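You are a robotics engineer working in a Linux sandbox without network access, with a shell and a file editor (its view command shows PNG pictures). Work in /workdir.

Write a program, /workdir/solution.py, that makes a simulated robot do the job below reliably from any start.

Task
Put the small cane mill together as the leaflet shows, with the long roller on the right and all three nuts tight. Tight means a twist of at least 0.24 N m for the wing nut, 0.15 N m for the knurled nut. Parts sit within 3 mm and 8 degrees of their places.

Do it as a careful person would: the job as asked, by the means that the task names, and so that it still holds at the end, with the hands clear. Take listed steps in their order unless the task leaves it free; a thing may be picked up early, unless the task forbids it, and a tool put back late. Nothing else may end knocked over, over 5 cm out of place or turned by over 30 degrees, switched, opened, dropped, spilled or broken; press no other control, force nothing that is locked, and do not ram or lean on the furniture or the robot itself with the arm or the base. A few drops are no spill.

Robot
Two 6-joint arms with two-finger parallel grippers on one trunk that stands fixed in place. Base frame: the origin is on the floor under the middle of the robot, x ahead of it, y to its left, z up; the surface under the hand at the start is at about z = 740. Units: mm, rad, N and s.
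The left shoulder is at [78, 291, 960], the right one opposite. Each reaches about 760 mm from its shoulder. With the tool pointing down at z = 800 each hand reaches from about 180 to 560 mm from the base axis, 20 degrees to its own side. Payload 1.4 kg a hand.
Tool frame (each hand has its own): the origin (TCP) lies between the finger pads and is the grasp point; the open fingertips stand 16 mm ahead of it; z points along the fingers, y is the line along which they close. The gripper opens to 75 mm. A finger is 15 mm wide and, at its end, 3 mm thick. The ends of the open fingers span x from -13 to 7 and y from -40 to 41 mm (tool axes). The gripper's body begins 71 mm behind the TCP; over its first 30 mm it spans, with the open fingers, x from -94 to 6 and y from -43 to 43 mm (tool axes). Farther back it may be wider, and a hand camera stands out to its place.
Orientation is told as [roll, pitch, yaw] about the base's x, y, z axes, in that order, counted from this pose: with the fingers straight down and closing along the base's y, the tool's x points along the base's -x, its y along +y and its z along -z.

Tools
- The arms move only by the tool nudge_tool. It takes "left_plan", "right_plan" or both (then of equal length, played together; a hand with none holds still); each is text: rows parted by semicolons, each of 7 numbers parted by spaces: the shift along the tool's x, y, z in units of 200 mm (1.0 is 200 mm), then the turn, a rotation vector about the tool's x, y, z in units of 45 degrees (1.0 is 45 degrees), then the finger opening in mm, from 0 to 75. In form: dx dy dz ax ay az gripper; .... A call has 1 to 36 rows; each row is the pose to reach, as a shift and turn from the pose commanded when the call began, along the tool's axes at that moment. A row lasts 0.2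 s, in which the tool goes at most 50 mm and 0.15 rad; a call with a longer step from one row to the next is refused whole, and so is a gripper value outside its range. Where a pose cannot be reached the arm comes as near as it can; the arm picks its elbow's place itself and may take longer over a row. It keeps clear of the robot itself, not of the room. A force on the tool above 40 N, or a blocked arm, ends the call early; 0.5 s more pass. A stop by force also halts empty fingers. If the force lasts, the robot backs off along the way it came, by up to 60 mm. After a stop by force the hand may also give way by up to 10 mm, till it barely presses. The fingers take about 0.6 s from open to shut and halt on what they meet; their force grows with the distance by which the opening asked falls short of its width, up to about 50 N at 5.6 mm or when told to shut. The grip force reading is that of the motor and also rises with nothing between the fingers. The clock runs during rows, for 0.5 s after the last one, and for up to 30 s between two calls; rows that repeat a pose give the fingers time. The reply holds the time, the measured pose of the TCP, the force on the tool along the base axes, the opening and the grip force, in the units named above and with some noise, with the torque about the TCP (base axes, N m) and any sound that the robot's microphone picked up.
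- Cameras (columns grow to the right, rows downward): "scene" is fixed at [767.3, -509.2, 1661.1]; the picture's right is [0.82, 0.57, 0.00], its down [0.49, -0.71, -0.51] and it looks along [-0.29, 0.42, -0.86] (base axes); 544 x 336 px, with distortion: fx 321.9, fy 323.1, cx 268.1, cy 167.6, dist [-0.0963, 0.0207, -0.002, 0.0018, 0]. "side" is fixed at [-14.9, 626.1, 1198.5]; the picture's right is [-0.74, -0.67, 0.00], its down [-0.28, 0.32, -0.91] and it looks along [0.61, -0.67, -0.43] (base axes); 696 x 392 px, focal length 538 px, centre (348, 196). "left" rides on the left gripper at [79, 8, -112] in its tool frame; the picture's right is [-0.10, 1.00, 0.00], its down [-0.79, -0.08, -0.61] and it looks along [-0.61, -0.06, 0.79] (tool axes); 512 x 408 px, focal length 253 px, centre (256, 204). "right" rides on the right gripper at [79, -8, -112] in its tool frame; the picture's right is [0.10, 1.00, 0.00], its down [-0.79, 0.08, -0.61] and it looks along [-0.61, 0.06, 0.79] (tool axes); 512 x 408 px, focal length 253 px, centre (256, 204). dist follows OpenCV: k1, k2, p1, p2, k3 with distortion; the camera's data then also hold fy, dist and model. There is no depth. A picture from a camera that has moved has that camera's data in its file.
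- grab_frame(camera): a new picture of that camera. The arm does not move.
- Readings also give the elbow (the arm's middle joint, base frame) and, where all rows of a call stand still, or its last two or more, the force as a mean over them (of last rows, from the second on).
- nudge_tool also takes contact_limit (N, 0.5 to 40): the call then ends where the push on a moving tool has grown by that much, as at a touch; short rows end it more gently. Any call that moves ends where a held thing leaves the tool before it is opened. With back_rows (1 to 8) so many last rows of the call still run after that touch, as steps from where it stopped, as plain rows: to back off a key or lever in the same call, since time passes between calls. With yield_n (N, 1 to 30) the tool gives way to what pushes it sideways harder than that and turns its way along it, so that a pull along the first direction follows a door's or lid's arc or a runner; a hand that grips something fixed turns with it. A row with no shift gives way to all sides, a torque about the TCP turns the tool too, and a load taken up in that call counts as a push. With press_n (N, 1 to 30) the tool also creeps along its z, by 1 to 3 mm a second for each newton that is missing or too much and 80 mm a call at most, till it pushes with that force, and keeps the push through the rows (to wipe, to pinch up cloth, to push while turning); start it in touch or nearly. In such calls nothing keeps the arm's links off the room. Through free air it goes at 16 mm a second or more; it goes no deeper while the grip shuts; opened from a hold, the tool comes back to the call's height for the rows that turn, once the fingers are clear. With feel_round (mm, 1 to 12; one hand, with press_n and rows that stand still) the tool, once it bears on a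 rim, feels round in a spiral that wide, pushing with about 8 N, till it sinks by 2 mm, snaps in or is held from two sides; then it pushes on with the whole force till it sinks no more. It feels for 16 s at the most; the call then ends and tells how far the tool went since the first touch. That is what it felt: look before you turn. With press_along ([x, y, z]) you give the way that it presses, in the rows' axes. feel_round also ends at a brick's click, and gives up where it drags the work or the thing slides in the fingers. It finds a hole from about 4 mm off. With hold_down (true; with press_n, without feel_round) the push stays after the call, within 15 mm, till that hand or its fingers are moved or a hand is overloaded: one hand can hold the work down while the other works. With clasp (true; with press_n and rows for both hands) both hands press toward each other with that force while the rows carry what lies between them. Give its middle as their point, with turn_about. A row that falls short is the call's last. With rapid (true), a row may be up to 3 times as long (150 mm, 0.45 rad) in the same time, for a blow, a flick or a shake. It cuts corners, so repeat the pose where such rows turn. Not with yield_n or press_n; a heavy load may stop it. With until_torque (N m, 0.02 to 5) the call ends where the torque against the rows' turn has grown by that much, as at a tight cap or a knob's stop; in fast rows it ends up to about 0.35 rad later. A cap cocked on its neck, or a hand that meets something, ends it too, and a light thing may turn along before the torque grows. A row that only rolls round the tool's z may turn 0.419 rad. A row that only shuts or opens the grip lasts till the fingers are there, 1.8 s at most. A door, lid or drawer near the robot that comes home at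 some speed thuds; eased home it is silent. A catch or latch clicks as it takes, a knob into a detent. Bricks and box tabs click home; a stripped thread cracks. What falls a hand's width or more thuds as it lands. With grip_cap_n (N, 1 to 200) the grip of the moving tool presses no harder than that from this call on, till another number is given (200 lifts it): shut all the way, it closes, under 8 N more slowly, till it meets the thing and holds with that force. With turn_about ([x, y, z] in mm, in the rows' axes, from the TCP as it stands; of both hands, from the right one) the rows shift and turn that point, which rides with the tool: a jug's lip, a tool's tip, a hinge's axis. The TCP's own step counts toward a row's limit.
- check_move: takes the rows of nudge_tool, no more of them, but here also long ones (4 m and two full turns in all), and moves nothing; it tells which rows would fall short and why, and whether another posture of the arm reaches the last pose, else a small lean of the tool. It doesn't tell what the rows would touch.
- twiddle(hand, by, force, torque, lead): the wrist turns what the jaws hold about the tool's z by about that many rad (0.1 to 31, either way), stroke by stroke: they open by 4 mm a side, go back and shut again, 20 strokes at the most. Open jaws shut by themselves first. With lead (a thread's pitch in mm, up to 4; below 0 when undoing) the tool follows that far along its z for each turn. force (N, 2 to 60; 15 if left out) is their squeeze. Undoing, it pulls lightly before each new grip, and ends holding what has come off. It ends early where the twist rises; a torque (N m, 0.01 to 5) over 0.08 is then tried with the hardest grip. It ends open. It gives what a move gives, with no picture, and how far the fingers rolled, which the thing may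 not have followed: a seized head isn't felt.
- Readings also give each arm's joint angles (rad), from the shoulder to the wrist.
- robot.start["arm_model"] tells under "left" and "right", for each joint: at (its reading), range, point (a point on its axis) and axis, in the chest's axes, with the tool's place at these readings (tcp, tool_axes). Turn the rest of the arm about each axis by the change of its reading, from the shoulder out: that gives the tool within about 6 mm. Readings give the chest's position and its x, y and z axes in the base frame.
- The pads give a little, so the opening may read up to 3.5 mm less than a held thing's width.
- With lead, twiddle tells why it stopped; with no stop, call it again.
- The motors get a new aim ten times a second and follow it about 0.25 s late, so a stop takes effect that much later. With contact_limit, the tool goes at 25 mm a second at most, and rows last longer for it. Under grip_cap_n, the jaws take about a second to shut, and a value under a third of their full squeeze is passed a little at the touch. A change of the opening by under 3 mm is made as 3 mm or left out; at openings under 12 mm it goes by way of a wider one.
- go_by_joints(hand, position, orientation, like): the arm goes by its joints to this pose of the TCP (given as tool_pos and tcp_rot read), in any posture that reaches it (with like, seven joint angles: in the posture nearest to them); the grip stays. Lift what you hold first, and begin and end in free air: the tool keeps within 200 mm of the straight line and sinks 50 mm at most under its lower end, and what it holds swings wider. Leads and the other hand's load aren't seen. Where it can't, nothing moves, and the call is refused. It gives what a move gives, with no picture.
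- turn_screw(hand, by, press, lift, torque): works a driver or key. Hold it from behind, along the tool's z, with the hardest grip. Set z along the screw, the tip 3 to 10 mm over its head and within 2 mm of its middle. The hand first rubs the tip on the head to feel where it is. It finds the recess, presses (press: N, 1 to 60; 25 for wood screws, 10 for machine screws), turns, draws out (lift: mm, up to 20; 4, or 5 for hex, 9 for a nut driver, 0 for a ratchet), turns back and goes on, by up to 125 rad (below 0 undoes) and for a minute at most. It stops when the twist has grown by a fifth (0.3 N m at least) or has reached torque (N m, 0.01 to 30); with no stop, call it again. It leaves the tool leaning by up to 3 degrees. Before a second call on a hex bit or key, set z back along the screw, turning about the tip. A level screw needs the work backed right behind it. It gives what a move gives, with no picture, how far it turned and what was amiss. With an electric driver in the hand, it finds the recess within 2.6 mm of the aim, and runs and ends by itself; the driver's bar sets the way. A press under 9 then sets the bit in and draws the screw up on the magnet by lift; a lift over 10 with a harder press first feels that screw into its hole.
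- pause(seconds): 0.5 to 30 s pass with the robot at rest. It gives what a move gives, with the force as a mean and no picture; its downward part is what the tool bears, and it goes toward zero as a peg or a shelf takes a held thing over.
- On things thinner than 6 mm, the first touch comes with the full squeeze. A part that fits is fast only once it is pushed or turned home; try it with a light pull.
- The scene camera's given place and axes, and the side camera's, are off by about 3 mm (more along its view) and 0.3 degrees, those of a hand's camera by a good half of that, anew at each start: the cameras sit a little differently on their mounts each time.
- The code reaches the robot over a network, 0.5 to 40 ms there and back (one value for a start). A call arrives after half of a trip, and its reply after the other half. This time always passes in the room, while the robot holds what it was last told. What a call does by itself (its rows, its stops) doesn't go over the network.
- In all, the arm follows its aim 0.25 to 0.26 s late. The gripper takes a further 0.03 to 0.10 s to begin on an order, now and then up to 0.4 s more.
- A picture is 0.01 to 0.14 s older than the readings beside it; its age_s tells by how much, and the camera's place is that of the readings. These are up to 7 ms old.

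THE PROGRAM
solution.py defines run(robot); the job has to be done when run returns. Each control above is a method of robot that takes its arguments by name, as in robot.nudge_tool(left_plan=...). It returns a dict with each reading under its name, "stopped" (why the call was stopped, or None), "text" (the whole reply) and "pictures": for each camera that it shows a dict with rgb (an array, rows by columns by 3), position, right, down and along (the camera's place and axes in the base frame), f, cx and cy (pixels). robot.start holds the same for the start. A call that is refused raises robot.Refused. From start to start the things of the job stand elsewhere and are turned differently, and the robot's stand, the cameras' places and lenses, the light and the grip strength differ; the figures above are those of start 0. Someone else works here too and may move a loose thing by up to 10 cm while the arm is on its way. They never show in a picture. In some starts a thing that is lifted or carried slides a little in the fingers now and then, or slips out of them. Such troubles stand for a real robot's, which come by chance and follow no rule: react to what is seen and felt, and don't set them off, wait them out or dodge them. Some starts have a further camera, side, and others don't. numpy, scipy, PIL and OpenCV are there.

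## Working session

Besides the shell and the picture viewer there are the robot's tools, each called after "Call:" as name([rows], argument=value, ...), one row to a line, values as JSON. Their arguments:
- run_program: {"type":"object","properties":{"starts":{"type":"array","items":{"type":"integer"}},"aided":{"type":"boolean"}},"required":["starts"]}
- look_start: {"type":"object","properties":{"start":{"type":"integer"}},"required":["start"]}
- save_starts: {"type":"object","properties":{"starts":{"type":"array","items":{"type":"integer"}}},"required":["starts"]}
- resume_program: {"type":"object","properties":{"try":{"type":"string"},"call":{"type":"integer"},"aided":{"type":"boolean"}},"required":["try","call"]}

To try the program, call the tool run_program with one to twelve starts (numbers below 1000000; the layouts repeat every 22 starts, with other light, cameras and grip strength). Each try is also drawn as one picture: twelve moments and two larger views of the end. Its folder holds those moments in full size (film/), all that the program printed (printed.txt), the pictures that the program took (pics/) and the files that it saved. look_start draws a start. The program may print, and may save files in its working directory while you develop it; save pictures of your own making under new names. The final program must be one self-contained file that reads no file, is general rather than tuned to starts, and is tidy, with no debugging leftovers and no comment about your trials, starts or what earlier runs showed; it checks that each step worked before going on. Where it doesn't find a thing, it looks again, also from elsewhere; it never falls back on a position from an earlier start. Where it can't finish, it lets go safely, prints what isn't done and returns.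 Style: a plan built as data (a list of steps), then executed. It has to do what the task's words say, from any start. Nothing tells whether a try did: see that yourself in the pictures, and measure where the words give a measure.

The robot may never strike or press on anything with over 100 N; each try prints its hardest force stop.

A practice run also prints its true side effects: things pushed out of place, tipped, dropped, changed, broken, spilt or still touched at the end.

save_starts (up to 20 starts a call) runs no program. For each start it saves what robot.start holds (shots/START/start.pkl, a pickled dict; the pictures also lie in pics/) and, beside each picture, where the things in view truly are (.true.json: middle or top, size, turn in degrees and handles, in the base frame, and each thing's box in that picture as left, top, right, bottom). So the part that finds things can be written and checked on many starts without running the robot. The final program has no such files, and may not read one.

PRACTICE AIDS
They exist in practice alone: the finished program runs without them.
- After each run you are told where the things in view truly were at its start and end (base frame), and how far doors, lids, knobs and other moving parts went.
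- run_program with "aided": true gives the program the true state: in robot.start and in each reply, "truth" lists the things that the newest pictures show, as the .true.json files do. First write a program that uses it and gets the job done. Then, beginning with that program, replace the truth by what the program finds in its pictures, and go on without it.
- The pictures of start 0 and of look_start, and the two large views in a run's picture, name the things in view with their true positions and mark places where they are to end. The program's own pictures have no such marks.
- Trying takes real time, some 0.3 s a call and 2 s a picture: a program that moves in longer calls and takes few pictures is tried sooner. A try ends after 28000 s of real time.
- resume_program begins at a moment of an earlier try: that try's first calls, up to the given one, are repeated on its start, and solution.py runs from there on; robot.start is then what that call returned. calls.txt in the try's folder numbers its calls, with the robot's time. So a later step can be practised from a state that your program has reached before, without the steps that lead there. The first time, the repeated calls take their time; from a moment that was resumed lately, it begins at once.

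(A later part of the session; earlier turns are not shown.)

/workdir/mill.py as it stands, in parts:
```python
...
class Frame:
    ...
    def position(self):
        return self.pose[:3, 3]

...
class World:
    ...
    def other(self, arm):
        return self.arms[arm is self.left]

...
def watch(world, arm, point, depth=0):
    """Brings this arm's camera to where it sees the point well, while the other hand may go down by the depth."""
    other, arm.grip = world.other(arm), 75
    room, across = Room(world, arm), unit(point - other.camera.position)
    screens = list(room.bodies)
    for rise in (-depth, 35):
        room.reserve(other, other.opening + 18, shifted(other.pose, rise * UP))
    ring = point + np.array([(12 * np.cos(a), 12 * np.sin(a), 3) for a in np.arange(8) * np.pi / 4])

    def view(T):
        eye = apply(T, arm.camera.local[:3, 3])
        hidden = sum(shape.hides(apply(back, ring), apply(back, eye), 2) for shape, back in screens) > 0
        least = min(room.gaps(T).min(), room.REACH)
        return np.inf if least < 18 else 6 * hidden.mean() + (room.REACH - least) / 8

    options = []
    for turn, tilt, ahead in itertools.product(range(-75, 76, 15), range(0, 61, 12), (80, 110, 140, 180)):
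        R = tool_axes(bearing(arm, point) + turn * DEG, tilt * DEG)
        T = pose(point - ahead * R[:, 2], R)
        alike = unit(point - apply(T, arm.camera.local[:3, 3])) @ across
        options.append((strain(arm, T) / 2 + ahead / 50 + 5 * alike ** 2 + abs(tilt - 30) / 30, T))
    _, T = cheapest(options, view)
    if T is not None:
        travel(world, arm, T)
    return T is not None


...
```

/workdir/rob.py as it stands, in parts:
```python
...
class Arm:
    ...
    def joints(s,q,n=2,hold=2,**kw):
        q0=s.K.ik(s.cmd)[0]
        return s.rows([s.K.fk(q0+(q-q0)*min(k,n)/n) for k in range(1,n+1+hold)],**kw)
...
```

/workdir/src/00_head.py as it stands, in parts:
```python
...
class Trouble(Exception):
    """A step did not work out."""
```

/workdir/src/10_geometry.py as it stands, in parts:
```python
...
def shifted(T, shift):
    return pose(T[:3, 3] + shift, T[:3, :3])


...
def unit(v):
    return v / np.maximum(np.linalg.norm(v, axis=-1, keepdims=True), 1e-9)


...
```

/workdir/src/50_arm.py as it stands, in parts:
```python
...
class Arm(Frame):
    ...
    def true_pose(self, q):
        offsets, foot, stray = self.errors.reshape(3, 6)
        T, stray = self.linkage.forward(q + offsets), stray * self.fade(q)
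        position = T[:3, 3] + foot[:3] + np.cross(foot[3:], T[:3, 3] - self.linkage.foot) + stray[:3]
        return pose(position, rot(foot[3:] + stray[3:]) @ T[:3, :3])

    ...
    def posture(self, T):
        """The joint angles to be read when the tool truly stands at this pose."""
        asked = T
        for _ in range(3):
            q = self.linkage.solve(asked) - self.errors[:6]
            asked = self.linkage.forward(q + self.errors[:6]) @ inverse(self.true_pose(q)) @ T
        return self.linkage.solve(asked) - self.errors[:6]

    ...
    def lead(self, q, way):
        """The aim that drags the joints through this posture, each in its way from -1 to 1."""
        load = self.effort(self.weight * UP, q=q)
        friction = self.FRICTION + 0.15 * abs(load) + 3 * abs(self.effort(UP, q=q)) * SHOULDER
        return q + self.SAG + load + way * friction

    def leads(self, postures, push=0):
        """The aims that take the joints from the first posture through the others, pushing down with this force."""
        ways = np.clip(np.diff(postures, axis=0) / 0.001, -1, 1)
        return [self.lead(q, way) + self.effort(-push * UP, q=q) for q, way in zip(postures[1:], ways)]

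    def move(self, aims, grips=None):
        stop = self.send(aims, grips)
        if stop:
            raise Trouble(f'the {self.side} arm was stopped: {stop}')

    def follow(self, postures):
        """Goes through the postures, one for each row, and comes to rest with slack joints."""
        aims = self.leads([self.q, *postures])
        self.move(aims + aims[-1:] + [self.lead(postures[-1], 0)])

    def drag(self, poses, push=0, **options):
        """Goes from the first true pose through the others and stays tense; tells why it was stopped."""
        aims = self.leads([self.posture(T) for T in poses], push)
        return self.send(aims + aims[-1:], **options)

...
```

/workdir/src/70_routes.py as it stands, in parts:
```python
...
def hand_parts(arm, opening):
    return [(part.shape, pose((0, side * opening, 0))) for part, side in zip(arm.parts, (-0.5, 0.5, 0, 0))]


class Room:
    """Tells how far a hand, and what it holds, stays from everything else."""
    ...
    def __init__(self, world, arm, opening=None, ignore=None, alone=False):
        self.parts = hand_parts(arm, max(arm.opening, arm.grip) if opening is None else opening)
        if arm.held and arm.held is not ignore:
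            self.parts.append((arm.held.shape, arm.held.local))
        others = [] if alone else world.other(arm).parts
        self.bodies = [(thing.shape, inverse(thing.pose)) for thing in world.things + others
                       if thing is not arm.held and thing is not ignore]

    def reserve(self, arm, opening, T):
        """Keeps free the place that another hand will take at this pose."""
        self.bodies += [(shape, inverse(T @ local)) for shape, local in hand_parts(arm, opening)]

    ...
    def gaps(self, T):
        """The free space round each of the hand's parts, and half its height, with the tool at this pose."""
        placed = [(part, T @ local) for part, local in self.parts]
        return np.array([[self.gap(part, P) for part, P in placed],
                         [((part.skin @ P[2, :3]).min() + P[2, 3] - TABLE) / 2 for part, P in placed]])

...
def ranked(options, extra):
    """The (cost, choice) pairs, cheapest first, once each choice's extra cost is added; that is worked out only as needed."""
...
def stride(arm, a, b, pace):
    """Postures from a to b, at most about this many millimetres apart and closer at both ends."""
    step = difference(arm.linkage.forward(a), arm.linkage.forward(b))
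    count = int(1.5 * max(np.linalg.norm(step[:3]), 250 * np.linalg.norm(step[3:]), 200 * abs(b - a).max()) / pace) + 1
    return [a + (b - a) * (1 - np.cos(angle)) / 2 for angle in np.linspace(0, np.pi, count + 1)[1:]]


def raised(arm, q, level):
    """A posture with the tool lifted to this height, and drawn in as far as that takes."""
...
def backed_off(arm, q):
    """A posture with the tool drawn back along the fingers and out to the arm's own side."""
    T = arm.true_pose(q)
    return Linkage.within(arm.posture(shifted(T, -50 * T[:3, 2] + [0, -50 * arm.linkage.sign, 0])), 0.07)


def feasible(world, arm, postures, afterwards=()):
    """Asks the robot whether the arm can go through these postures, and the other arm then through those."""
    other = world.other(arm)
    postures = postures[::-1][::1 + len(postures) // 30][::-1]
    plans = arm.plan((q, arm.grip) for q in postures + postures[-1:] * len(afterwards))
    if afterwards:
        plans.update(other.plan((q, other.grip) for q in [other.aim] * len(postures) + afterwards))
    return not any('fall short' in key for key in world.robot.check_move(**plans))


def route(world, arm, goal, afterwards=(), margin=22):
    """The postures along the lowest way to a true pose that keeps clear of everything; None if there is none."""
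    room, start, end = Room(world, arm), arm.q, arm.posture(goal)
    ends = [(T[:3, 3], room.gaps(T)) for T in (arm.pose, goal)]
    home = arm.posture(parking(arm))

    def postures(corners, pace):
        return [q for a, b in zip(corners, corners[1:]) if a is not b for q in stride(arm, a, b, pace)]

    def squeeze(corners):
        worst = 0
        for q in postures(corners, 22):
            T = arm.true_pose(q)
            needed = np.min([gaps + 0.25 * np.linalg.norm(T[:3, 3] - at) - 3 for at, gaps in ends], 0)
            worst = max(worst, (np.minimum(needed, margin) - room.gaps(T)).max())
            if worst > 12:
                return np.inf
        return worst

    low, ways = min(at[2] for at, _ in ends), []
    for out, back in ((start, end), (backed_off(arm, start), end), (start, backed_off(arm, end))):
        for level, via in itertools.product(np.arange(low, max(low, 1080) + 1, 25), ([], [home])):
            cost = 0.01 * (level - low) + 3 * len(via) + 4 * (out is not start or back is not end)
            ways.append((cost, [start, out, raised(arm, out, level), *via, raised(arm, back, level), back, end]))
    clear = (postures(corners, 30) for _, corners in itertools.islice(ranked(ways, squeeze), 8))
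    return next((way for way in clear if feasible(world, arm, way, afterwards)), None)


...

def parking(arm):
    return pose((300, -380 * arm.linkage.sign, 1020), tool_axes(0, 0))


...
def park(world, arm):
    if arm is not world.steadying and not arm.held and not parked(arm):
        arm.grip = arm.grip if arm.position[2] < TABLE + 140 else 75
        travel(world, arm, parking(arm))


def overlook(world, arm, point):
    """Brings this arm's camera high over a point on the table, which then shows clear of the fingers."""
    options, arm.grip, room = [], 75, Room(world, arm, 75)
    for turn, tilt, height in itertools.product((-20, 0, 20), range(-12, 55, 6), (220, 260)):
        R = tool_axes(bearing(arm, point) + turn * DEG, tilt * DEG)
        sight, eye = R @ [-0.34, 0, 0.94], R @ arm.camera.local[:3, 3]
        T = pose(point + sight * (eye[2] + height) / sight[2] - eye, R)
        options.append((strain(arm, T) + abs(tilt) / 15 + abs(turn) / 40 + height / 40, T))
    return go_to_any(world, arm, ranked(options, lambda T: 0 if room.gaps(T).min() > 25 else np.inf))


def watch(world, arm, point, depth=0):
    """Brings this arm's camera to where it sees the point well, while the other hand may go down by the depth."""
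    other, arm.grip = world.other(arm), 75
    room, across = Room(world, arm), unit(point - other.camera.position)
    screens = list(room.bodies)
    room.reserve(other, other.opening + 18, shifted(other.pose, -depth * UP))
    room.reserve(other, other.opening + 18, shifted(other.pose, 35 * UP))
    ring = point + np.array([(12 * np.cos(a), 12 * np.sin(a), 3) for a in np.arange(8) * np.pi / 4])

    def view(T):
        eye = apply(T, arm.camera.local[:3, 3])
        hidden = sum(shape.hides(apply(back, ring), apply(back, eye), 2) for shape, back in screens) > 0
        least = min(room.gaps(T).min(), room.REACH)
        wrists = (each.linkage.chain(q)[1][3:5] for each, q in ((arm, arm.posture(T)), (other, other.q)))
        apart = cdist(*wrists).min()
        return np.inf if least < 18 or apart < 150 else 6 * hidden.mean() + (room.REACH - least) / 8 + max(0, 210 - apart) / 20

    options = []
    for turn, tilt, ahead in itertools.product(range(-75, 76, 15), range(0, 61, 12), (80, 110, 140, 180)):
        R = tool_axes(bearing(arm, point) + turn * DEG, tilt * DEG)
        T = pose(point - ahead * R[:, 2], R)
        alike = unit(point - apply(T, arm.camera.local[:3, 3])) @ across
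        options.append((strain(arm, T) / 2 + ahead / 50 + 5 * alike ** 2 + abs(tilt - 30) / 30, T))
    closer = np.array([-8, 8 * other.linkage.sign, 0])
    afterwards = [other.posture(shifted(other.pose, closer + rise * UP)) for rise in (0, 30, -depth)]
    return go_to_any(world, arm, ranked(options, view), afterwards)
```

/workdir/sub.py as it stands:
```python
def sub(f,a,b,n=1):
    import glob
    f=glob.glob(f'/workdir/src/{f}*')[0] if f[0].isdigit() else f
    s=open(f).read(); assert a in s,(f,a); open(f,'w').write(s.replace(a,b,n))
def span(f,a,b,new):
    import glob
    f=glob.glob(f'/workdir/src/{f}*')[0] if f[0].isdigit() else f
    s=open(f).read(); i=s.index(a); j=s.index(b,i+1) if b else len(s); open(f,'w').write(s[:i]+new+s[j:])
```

```bash
cd /workdir && python3 - <<'EOF'
from sub import *
span('70','def route(','def parking(','''def route(world, arm, goal, opening, afterwards):
    """The lowest way to a true pose that keeps clear of everything: the postures on the way up, and those after."""
    rooms, start, end = (Room(world, arm), Room(world, arm, opening)), arm.q, arm.posture(goal)
    ends = [(T[:3, 3], room.gaps(T)) for room, T in zip(rooms, (arm.pose, goal))]
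    home = arm.posture(parking(arm))

    def postures(corners, pace):
        return [q for a, b in zip(corners, corners[1:]) if a is not b for q in stride(arm, a, b, pace)]

    def squeeze(legs):
        worst = 0
        for room, q in ((room, q) for room, leg in zip(rooms, legs) for q in postures(leg, 22)):
            T = arm.true_pose(q)
            needed = np.min([gaps + 0.25 * np.linalg.norm(T[:3, 3] - at) - 3 for at, gaps in ends], 0)
            worst = max(worst, (np.minimum(needed, 22) - room.gaps(T)).max())
            if worst > 12:
                return np.inf
        return worst

    low, ways = min(at[2] for at, _ in ends), []
    for out, back in ((start, end), (backed_off(arm, start), end), (start, backed_off(arm, end))):
        for level, via in itertools.product(np.arange(low, max(low, 1080) + 1, 25), ([], [home])):
            cost, top = 0.01 * (level - low) + 3 * len(via) + 4 * (out is not start or back is not end), raised(arm, out, level)
            ways.append((cost, ([start, out, top], [top, *via, raised(arm, back, level), back, end])))
    for _, legs in itertools.islice(ranked(ways, squeeze), 8):
        up, onward = (postures(leg, 30) for leg in legs)
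        if feasible(world, arm, up + onward, afterwards):
            return up, onward
    return None


def go_to_any(world, arm, choices, opening=None, afterwards=()):
    """Goes to the first of the (cost, pose) pairs to which there is a way; tells whether there was one."""
    for _, goal in itertools.islice(choices, 8):
        way = route(world, arm, goal, opening, afterwards)
        if way:
            arm.follow(way[0] + way[1], [arm.grip] * len(way[0]) + [opening or arm.grip] * len(way[1]))
            return True
    return False


def travel(world, arm, goal, opening=None):
    if not go_to_any(world, arm, [(0, goal)], opening):
        raise Trouble(f'no free way for the {arm.side} arm')


''')
sub('70','''        arm.grip = arm.grip if arm.position[2] < TABLE + 140 else 75
        travel(world, arm, parking(arm))''','''        travel(world, arm, parking(arm), 75)''')
sub('70',"    options, arm.grip, room = [], 75, Room(world, arm, 75)","    options, room = [], Room(world, arm, 75)")
sub('70',"> 25 else np.inf))","> 25 else np.inf), 75)")
sub('70',"    other, arm.grip = world.other(arm), 75\n    room, across = Room(world, arm), unit(point - other.camera.position)","    other = world.other(arm)\n    room, across = Room(world, arm, 75), unit(point - other.camera.position)")
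sub('70',"ranked(options, view), afterwards)","ranked(options, view), 75, afterwards)")
sub('70',"hand_parts(arm, max(arm.opening, arm.grip) if opening is None else opening)","hand_parts(arm, opening or arm.opening)")
sub('70',"""    room.reserve(other, other.opening + 18, shifted(other.pose, -depth * UP))
    room.reserve(other, other.opening + 18, shifted(other.pose, 35 * UP))
""","""    for rise in (-depth, 35):
        room.reserve(other, other.opening + GAPE, shifted(other.pose, rise * UP))
""")
span('50','    def follow(self','    def drag(','''    def follow(self, postures, grips=None):
        """Goes through the postures, one for each row, and comes to rest with slack joints."""
        aims = self.leads([self.q, *postures])
        self.move(aims + aims[-1:] + [self.lead(postures[-1], 0)], grips and grips + grips[-1:] * 2)

''')
EOF
grep -n "\.grip = \|\.grip\b" src/*.py | grep -v "carry.grip\|hold.grip" | cut -c1-150
```

```text
src/50_arm.py:27:        self.aim, self.seen_at, self.seen_lead, self.grip = self.q, self.q, 0, self.opening
src/50_arm.py:107:        for aim, grip in zip(Linkage.within(aims), np.broadcast_to(self.grip if grips is None else grips, len(aims))):
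src/50_arm.py:115:            self.aim, self.grip = batch[-1]
src/70_routes.py:105:    plans = arm.plan((q, arm.grip) for q in postures + postures[-1:] * len(afterwards))
src/70_routes.py:107:        plans.update(other.plan((q, other.grip) for q in [other.aim] * len(postures) + afterwards))
src/70_routes.py:147:            arm.follow(way[0] + way[1], [arm.grip] * len(way[0]) + [opening or arm.grip] * len(way[1]))
src/80_handling.py:60:    carry.arm.grip = 75
src/80_handling.py:68:    arm.grip = grip.width + GAPE + 4
src/90_nuts.py:26:        self.arm.grip = self.gape
```

```bash
cd /workdir && for s in 0 1 2 3 4 5 6 7; do awk -v s=$s '/=====/{ if (last!="") print s, last; last="" } / look /{ last=$0 }' runs/029_start$s/log.txt; done | grep -v "NO" | sed -e 's/  */ /g' | awk '{$2="";$3="";$4="";print}' | sort -k3,4 | cut -c1-150
```

```text
0    l bush OK 0.80/117 mill 0.60 [ -0.1 -23.9 40.3] lean 0.1 yaw -45 | err [-4.6 -0.7 -0.4] tilt 0 yaw -165.0
0    r bush OK 0.86/123 mill 0.67 [ 0.1 23.9 40.7] lean 0.4 yaw 15 | err [-3.6 -1. 0. ] tilt 0 yaw -105.0
1    l bush OK 0.79/115 mill 0.59 [ 0.1 24.1 41.4] lean 0.7 yaw 15 | err [ 5.1 -6.8 -0.4] tilt 1 yaw -86.0
1    l bush OK 0.81/117 mill 0.60 [ -0.2 -24. 40.4] lean 0.4 yaw -15 | err [ 3.3 -6.5 -0.3] tilt 0 yaw -94.0
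2    l bush OK 0.88/118 mill 0.61 [ -0.3 -24.2 40.7] lean 0.4 yaw -45 | err [-8.6 1.5 0.1] tilt 1 yaw -124.0
2    r bush OK 0.83/120 mill 0.63 [-0. 23.9 40.8] lean 0.4 yaw 75 | err [-9.4 1.7 0.2] tilt 0 yaw 15.0
3    l bush OK 0.57/112 mill 0.50 [ -0.3 -24.3 40.2] lean 0.6 yaw 30 | err [-1.5 3.3 -0.1] tilt 0 yaw -42.0
3    l bush OK 0.61/144 mill 0.54 [ 0.1 24.3 41.7] lean 0.3 yaw 15 | err [-0.5 4.1 -0.6] tilt 1 yaw -31.0
4    l bush OK 0.64/151 mill 0.58 [ -0.1 -24.3 41.4] lean 0.3 yaw 45 | err [-7.2 -4.4 1. ] tilt 2 yaw -54.0
4    r bush OK 0.68/147 mill 0.60 [ 0.2 23.8 41. ] lean 0.5 yaw 75 | err [-6.1 -4.3 0.6] tilt 1 yaw -19.0
5    l bush OK 0.82/117 mill 0.61 [-0.1 23.7 40.4] lean 0.2 yaw 30 | err [-11.4 3.8 -0.3] tilt 0 yaw -46.0
5    l bush OK 0.86/119 mill 0.64 [ -0.1 -24. 40.7] lean 0.3 yaw -30 | err [-11. 4.4 0.1] tilt 1 yaw -130.0
6    r bush OK 0.85/124 mill 0.64 [-0.2 23.9 40.5] lean 0.4 yaw 30 | err [-4.6 5.1 -0.3] tilt 0 yaw -47.0
7    l bush OK 0.66/119 mill 0.53 [ 0. -23.9 40.9] lean 0.3 yaw -0 | err [-2.3 2.1 -0.3] tilt 1 yaw -53.0
7    l bush OK 0.67/121 mill 0.51 [-0.2 24. 40.2] lean 0.0 yaw 30 | err [-2.9 2.1 -0.3] tilt 0 yaw -76.0
3    l crank OK 0.58/243 mill 0.58 [ -0.3 -24.7 150.7] lean 7.3 yaw 44 | err [-2.6 1.2 15.3] tilt 7 yaw 44.0
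3    r crank OK 0.67/228 mill 0.59 [ 0.3 -24.1 150.5] lean 6.6 yaw 44 | err [-2. 0.8 15.1] tilt 7 yaw 44.0
4    l crank OK 0.64/235 mill 0.59 [ -0.3 -24.9 150.8] lean 7.5 yaw 41 | err [-7.5 -7.1 15.4] tilt 7 yaw 41.0
4    r crank OK 0.62/234 mill 0.58 [ 0.2 -24.2 150.3] lean 5.4 yaw 41 | err [-7.5 -4.7 12.9] tilt 6 yaw 42.0
5    l crank OK 0.63/260 mill 0.58 [ -0.9 -24.2 150.4] lean 7.4 yaw 46 | err [-12.4 2.6 14.7] tilt 7 yaw 46.0
5    r crank OK 0.71/225 mill 0.53 [ -0.2 -23.7 150.1] lean 6.4 yaw 45 | err [-12.7 3.1 14.4] tilt 7 yaw 46.0
3    r gear OK 0.40/260 mill 0.56 [ 0.2 -23.9 130.7] lean 0.7 yaw 135 | err [-2.1 3.1 1.4] tilt 0 yaw -45.0
3    r gear OK 0.42/260 mill 0.48 [ 0.1 24.2 131. ] lean 0.3 yaw 61 | err [-1.3 2.1 1.7] tilt 0 yaw -119.0
4    r gear OK 0.38/260 mill 0.57 [ 0.2 -24. 130.8] lean 1.0 yaw 132 | err [-7.4 -4.3 1.4] tilt 0 yaw -48.0
4    r gear OK 0.45/260 mill 0.52 [ 0.3 24.1 131.1] lean 0.4 yaw 151 | err [-5.9 -4.2 1.6] tilt 0 yaw -30.0
5    r gear OK 0.49/260 mill 0.53 [ -0.1 -23.8 130.2] lean 0.5 yaw 136 | err [-10.8 4.5 0.6] tilt 0 yaw -44.0
5    r gear OK 0.50/260 mill 0.50 [ 0.9 23.6 130.1] lean 0.4 yaw 150 | err [-12.3 3.1 2.5] tilt 0 yaw -31.0
3    r knurled nut OK 0.52/139 mill 0.60 [ -0. -24.1 168.4] lean 0.4 yaw 45 | err [-0.6 3.7 0. ] tilt 0 yaw -21.0
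3    r knurled nut uns OK 0.42/132 mill 0.56 [ -0.3 -23.8 162.9] lean 0.8 yaw -77 | err [0.1 1.9 0.5] tilt 1 yaw -133.0
3    r knurled nut uns OK 0.62/138 mill 0.60 [ -0.4 -24. 162.7] lean 0.6 yaw -91 | err [-1. 2.7 0.4] tilt 0 yaw -163.0
4    r knurled nut OK 0.57/138 mill 0.55 [ -0.2 -23.9 168.7] lean 0.5 yaw 60 | err [-5.5 -4.2 0.3] tilt 0 yaw -66.0
4    r knurled nut uns OK 0.58/139 mill 0.59 [ -1.1 -24. 163.6] lean 0.8 yaw -40 | err [-5.5 -5.3 1.2] tilt 1 yaw -157.0
4    r knurled nut uns OK 0.59/142 mill 0.56 [ -0.5 -24.2 163.1] lean 0.8 yaw -67 | err [-5.8 -4.5 0.7] tilt 0 yaw 178.0
5    r knurled nut OK 0.55/139 mill 0.54 [ -0.3 -23.8 168.5] lean 0.4 yaw 45 | err [-11. 4.6 -0.2] tilt 0 yaw -44.0
5    r knurled nut uns OK 0.58/126 mill 0.58 [ -0.5 -23.7 163. ] lean 0.2 yaw 12 | err [-10.2 4.7 0.3] tilt 1 yaw -46.0
5    r knurled nut uns OK 0.62/117 mill 0.55 [ -0.2 -23.8 162.5] lean 0.3 yaw -17 | err [-10.9 4.6 -0.3] tilt 0 yaw -77.0
0    l long roller OK 0.61/255 mill 0.65 [ -0.5 -24.7 47.8] lean 0.3 yaw 45 | err [-5. -0.5 1.1] tilt 1 yaw -136.0
1    l long roller OK 0.65/248 mill 0.65 [ -0.3 -24.2 47.1] lean 1.2 yaw 44 | err [ 3.3 -7.9 0.4] tilt 0 yaw -135.0
2    l long roller OK 0.64/255 mill 0.65 [ -0.4 -24.5 47.5] lean 0.5 yaw 45 | err [-10.8 2. 0.8] tilt 1 yaw -135.0
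3    l long roller OK 0.56/260 mill 0.54 [ -0.1 -24.1 47.4] lean 0.9 yaw 44 | err [-2.6 3.7 1. ] tilt 0 yaw -135.0
4    l long roller OK 0.56/260 mill 0.65 [ -0.2 -24.2 47.9] lean 1.1 yaw 42 | err [-6.8 -2.2 1.5] tilt 1 yaw -48.0
5    l long roller OK 0.64/260 mill 0.65 [ -0.1 -24.3 47.6] lean 0.4 yaw 44 | err [-11.8 4.9 1. ] tilt 1 yaw -135.0
2    r plate OK 0.71/169 mill 0.72 [ 0.2 -0.3 118.3] lean 0.3 yaw 90 | err [-9.2 1.3 0.7] tilt 0 yaw -90.0
3    r plate OK 0.59/184 mill 0.58 [ 1.2 -0.1 121.4] lean 1.1 yaw 90 | err [-0.9 4.5 4.1] tilt 0 yaw -90.0
4    r plate OK 0.70/159 mill 0.69 [ 0.1 0.1 118.3] lean 0.4 yaw 90 | err [-6.3 -3. 0.9] tilt 0 yaw -90.0
5    r plate OK 0.73/164 mill 0.71 [ -0. 0.1 118.5] lean 0.5 yaw 90 | err [-11. 4.5 0.9] tilt 0 yaw -90.0
0    l short roller OK 0.64/260 mill 0.57 [ 0.1 23.7 47.5] lean 1.0 yaw 60 | err [-4.9 -0.1 0.9] tilt 0 yaw -120.0
1    l short roller OK 0.68/260 mill 0.60 [ 0.4 23.7 48.4] lean 1.9 yaw 60 | err [ 1.2 -5. 2.8] tilt 4 yaw -120.0
2    l short roller OK 0.67/254 mill 0.63 [ 0.1 23.5 48.1] lean 0.8 yaw 60 | err [-11.4 3.1 1.4] tilt 2 yaw -120.0
3    l short roller OK 0.55/260 mill 0.53 [ 0.5 23.6 48.9] lean 1.5 yaw -30 | err [-5.2 5.2 3.6] tilt 4 yaw -120.0
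4    l short roller OK 0.56/250 mill 0.54 [-0.1 23.8 47.4] lean 1.4 yaw 60 | err [-6.6 -4.3 1. ] tilt 0 yaw -120.0
5    r short roller OK 0.30/205 mill 0.52 [-1.1 24.8 47.1] lean 2.4 yaw 59 | err [ 87.6 -81.1 56.5] tilt 90 yaw -70.0
0    l strainer OK 0.87/206 mill 0.59 [-59.4 0.3 40.1] lean 0.5 yaw -45 | err [-4.7 -0.1 0.3] tilt 0 yaw -155.0
1    l strainer OK 0.85/206 mill 0.61 [-59.7 0.1 40.1] lean 0.3 yaw -30 | err [ 3.2 -4.9 0.5] tilt 0 yaw -87.0
2    l strainer OK 0.81/224 mill 0.66 [-59.5 0.5 39.8] lean 0.7 yaw -30 | err [-11.1 1.7 0. ] tilt 0 yaw -135.0
3    l strainer OK 0.77/211 mill 0.51 [-59.9 -0. 40.3] lean 0.5 yaw -45 | err [-2.6 4.4 0.8] tilt 0 yaw -142.0
4    l strainer OK 0.79/227 mill 0.57 [-59.6 0.1 40.3] lean 0.5 yaw -30 | err [-6.1 -1.6 0.7] tilt 0 yaw -134.0
5    l strainer OK 0.82/222 mill 0.64 [-60.1 -0. 39.8] lean 0.4 yaw -45 | err [-11. 3.6 0.1] tilt 0 yaw -103.0
6    l strainer OK 0.71/182 mill 0.60 [-59.9 0.1 40. ] lean 0.6 yaw -30 | err [-5.5 4.7 -0.2] tilt 0 yaw -125.0
7    l strainer OK 0.74/225 mill 0.54 [-59.6 0.1 40.4] lean 0.6 yaw -45 | err [-2.8 2.4 0.8] tilt 0 yaw -160.0
2    r wing nut OK 0.46/167 mill 0.75 [ 0.2 85.1 137. ] lean 0.3 yaw 46 | err [-9.4 1.7 1.3] tilt 0 yaw 45.0
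3    l wing nut OK 0.36/170 mill 0.44 [ 0. 85.1 136.3] lean 0.2 yaw -31 | err [-1.5 3.7 1.1] tilt 0 yaw -30.0
3    l wing nut uns OK 0.43/164 mill 0.50 [ 0.5 85.3 129.6] lean 0.3 yaw 136 | err [-1. 3.8 2.4] tilt 0 yaw -44.0
3    r wing nut OK 0.59/177 mill 0.62 [ 0.1 -85.4 136.1] lean 0.3 yaw 30 | err [-0.9 2.7 0.7] tilt 0 yaw 31.0
3    r wing nut uns OK 0.53/131 mill 0.60 [ -0.6 -86. 128.8] lean 0.5 yaw 15 | err [-1.6 2.1 1.4] tilt 0 yaw 16.0
4    l wing nut uns OK 0.50/139 mill 0.52 [ 0.2 85. 129.4] lean 0.3 yaw 6 | err [-5.7 -4.2 1.8] tilt 0 yaw 5.0
4    r wing nut OK 0.48/179 mill 0.63 [ 0.2 85.1 137.2] lean 0.2 yaw 30 | err [-5.7 -4.1 1.7] tilt 0 yaw 30.0
4    r wing nut OK 0.58/192 mill 0.56 [ 0.1 -85.4 136.2] lean 0.4 yaw -165 | err [-6.9 -4.6 0.9] tilt 0 yaw 15.0
4    r wing nut uns OK 0.38/137 mill 0.55 [ -0.2 -85.7 128.9] lean 0.1 yaw 173 | err [-7.1 -5. 1.6] tilt 0 yaw -7.0
5    l wing nut uns OK 0.47/146 mill 0.60 [ -0.5 85.4 128.7] lean 0.3 yaw -172 | err [-12.3 4.8 1.2] tilt 0 yaw 9.0
5    r wing nut OK 0.55/170 mill 0.73 [ -0.2 85.4 136.3] lean 0.2 yaw -149 | err [-12.1 4.8 0.7] tilt 0 yaw 30.0
5    r wing nut OK 0.55/190 mill 0.57 [ -0.1 -84.9 136.1] lean 0.3 yaw -165 | err [-10. 4.6 0.6] tilt 0 yaw 15.0
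5    r wing nut uns OK 0.45/141 mill 0.56 [ -0.3 -85.5 128.6] lean 0.5 yaw -130 | err [-10.2 3.9 0.9] tilt 0 yaw 50.0
```

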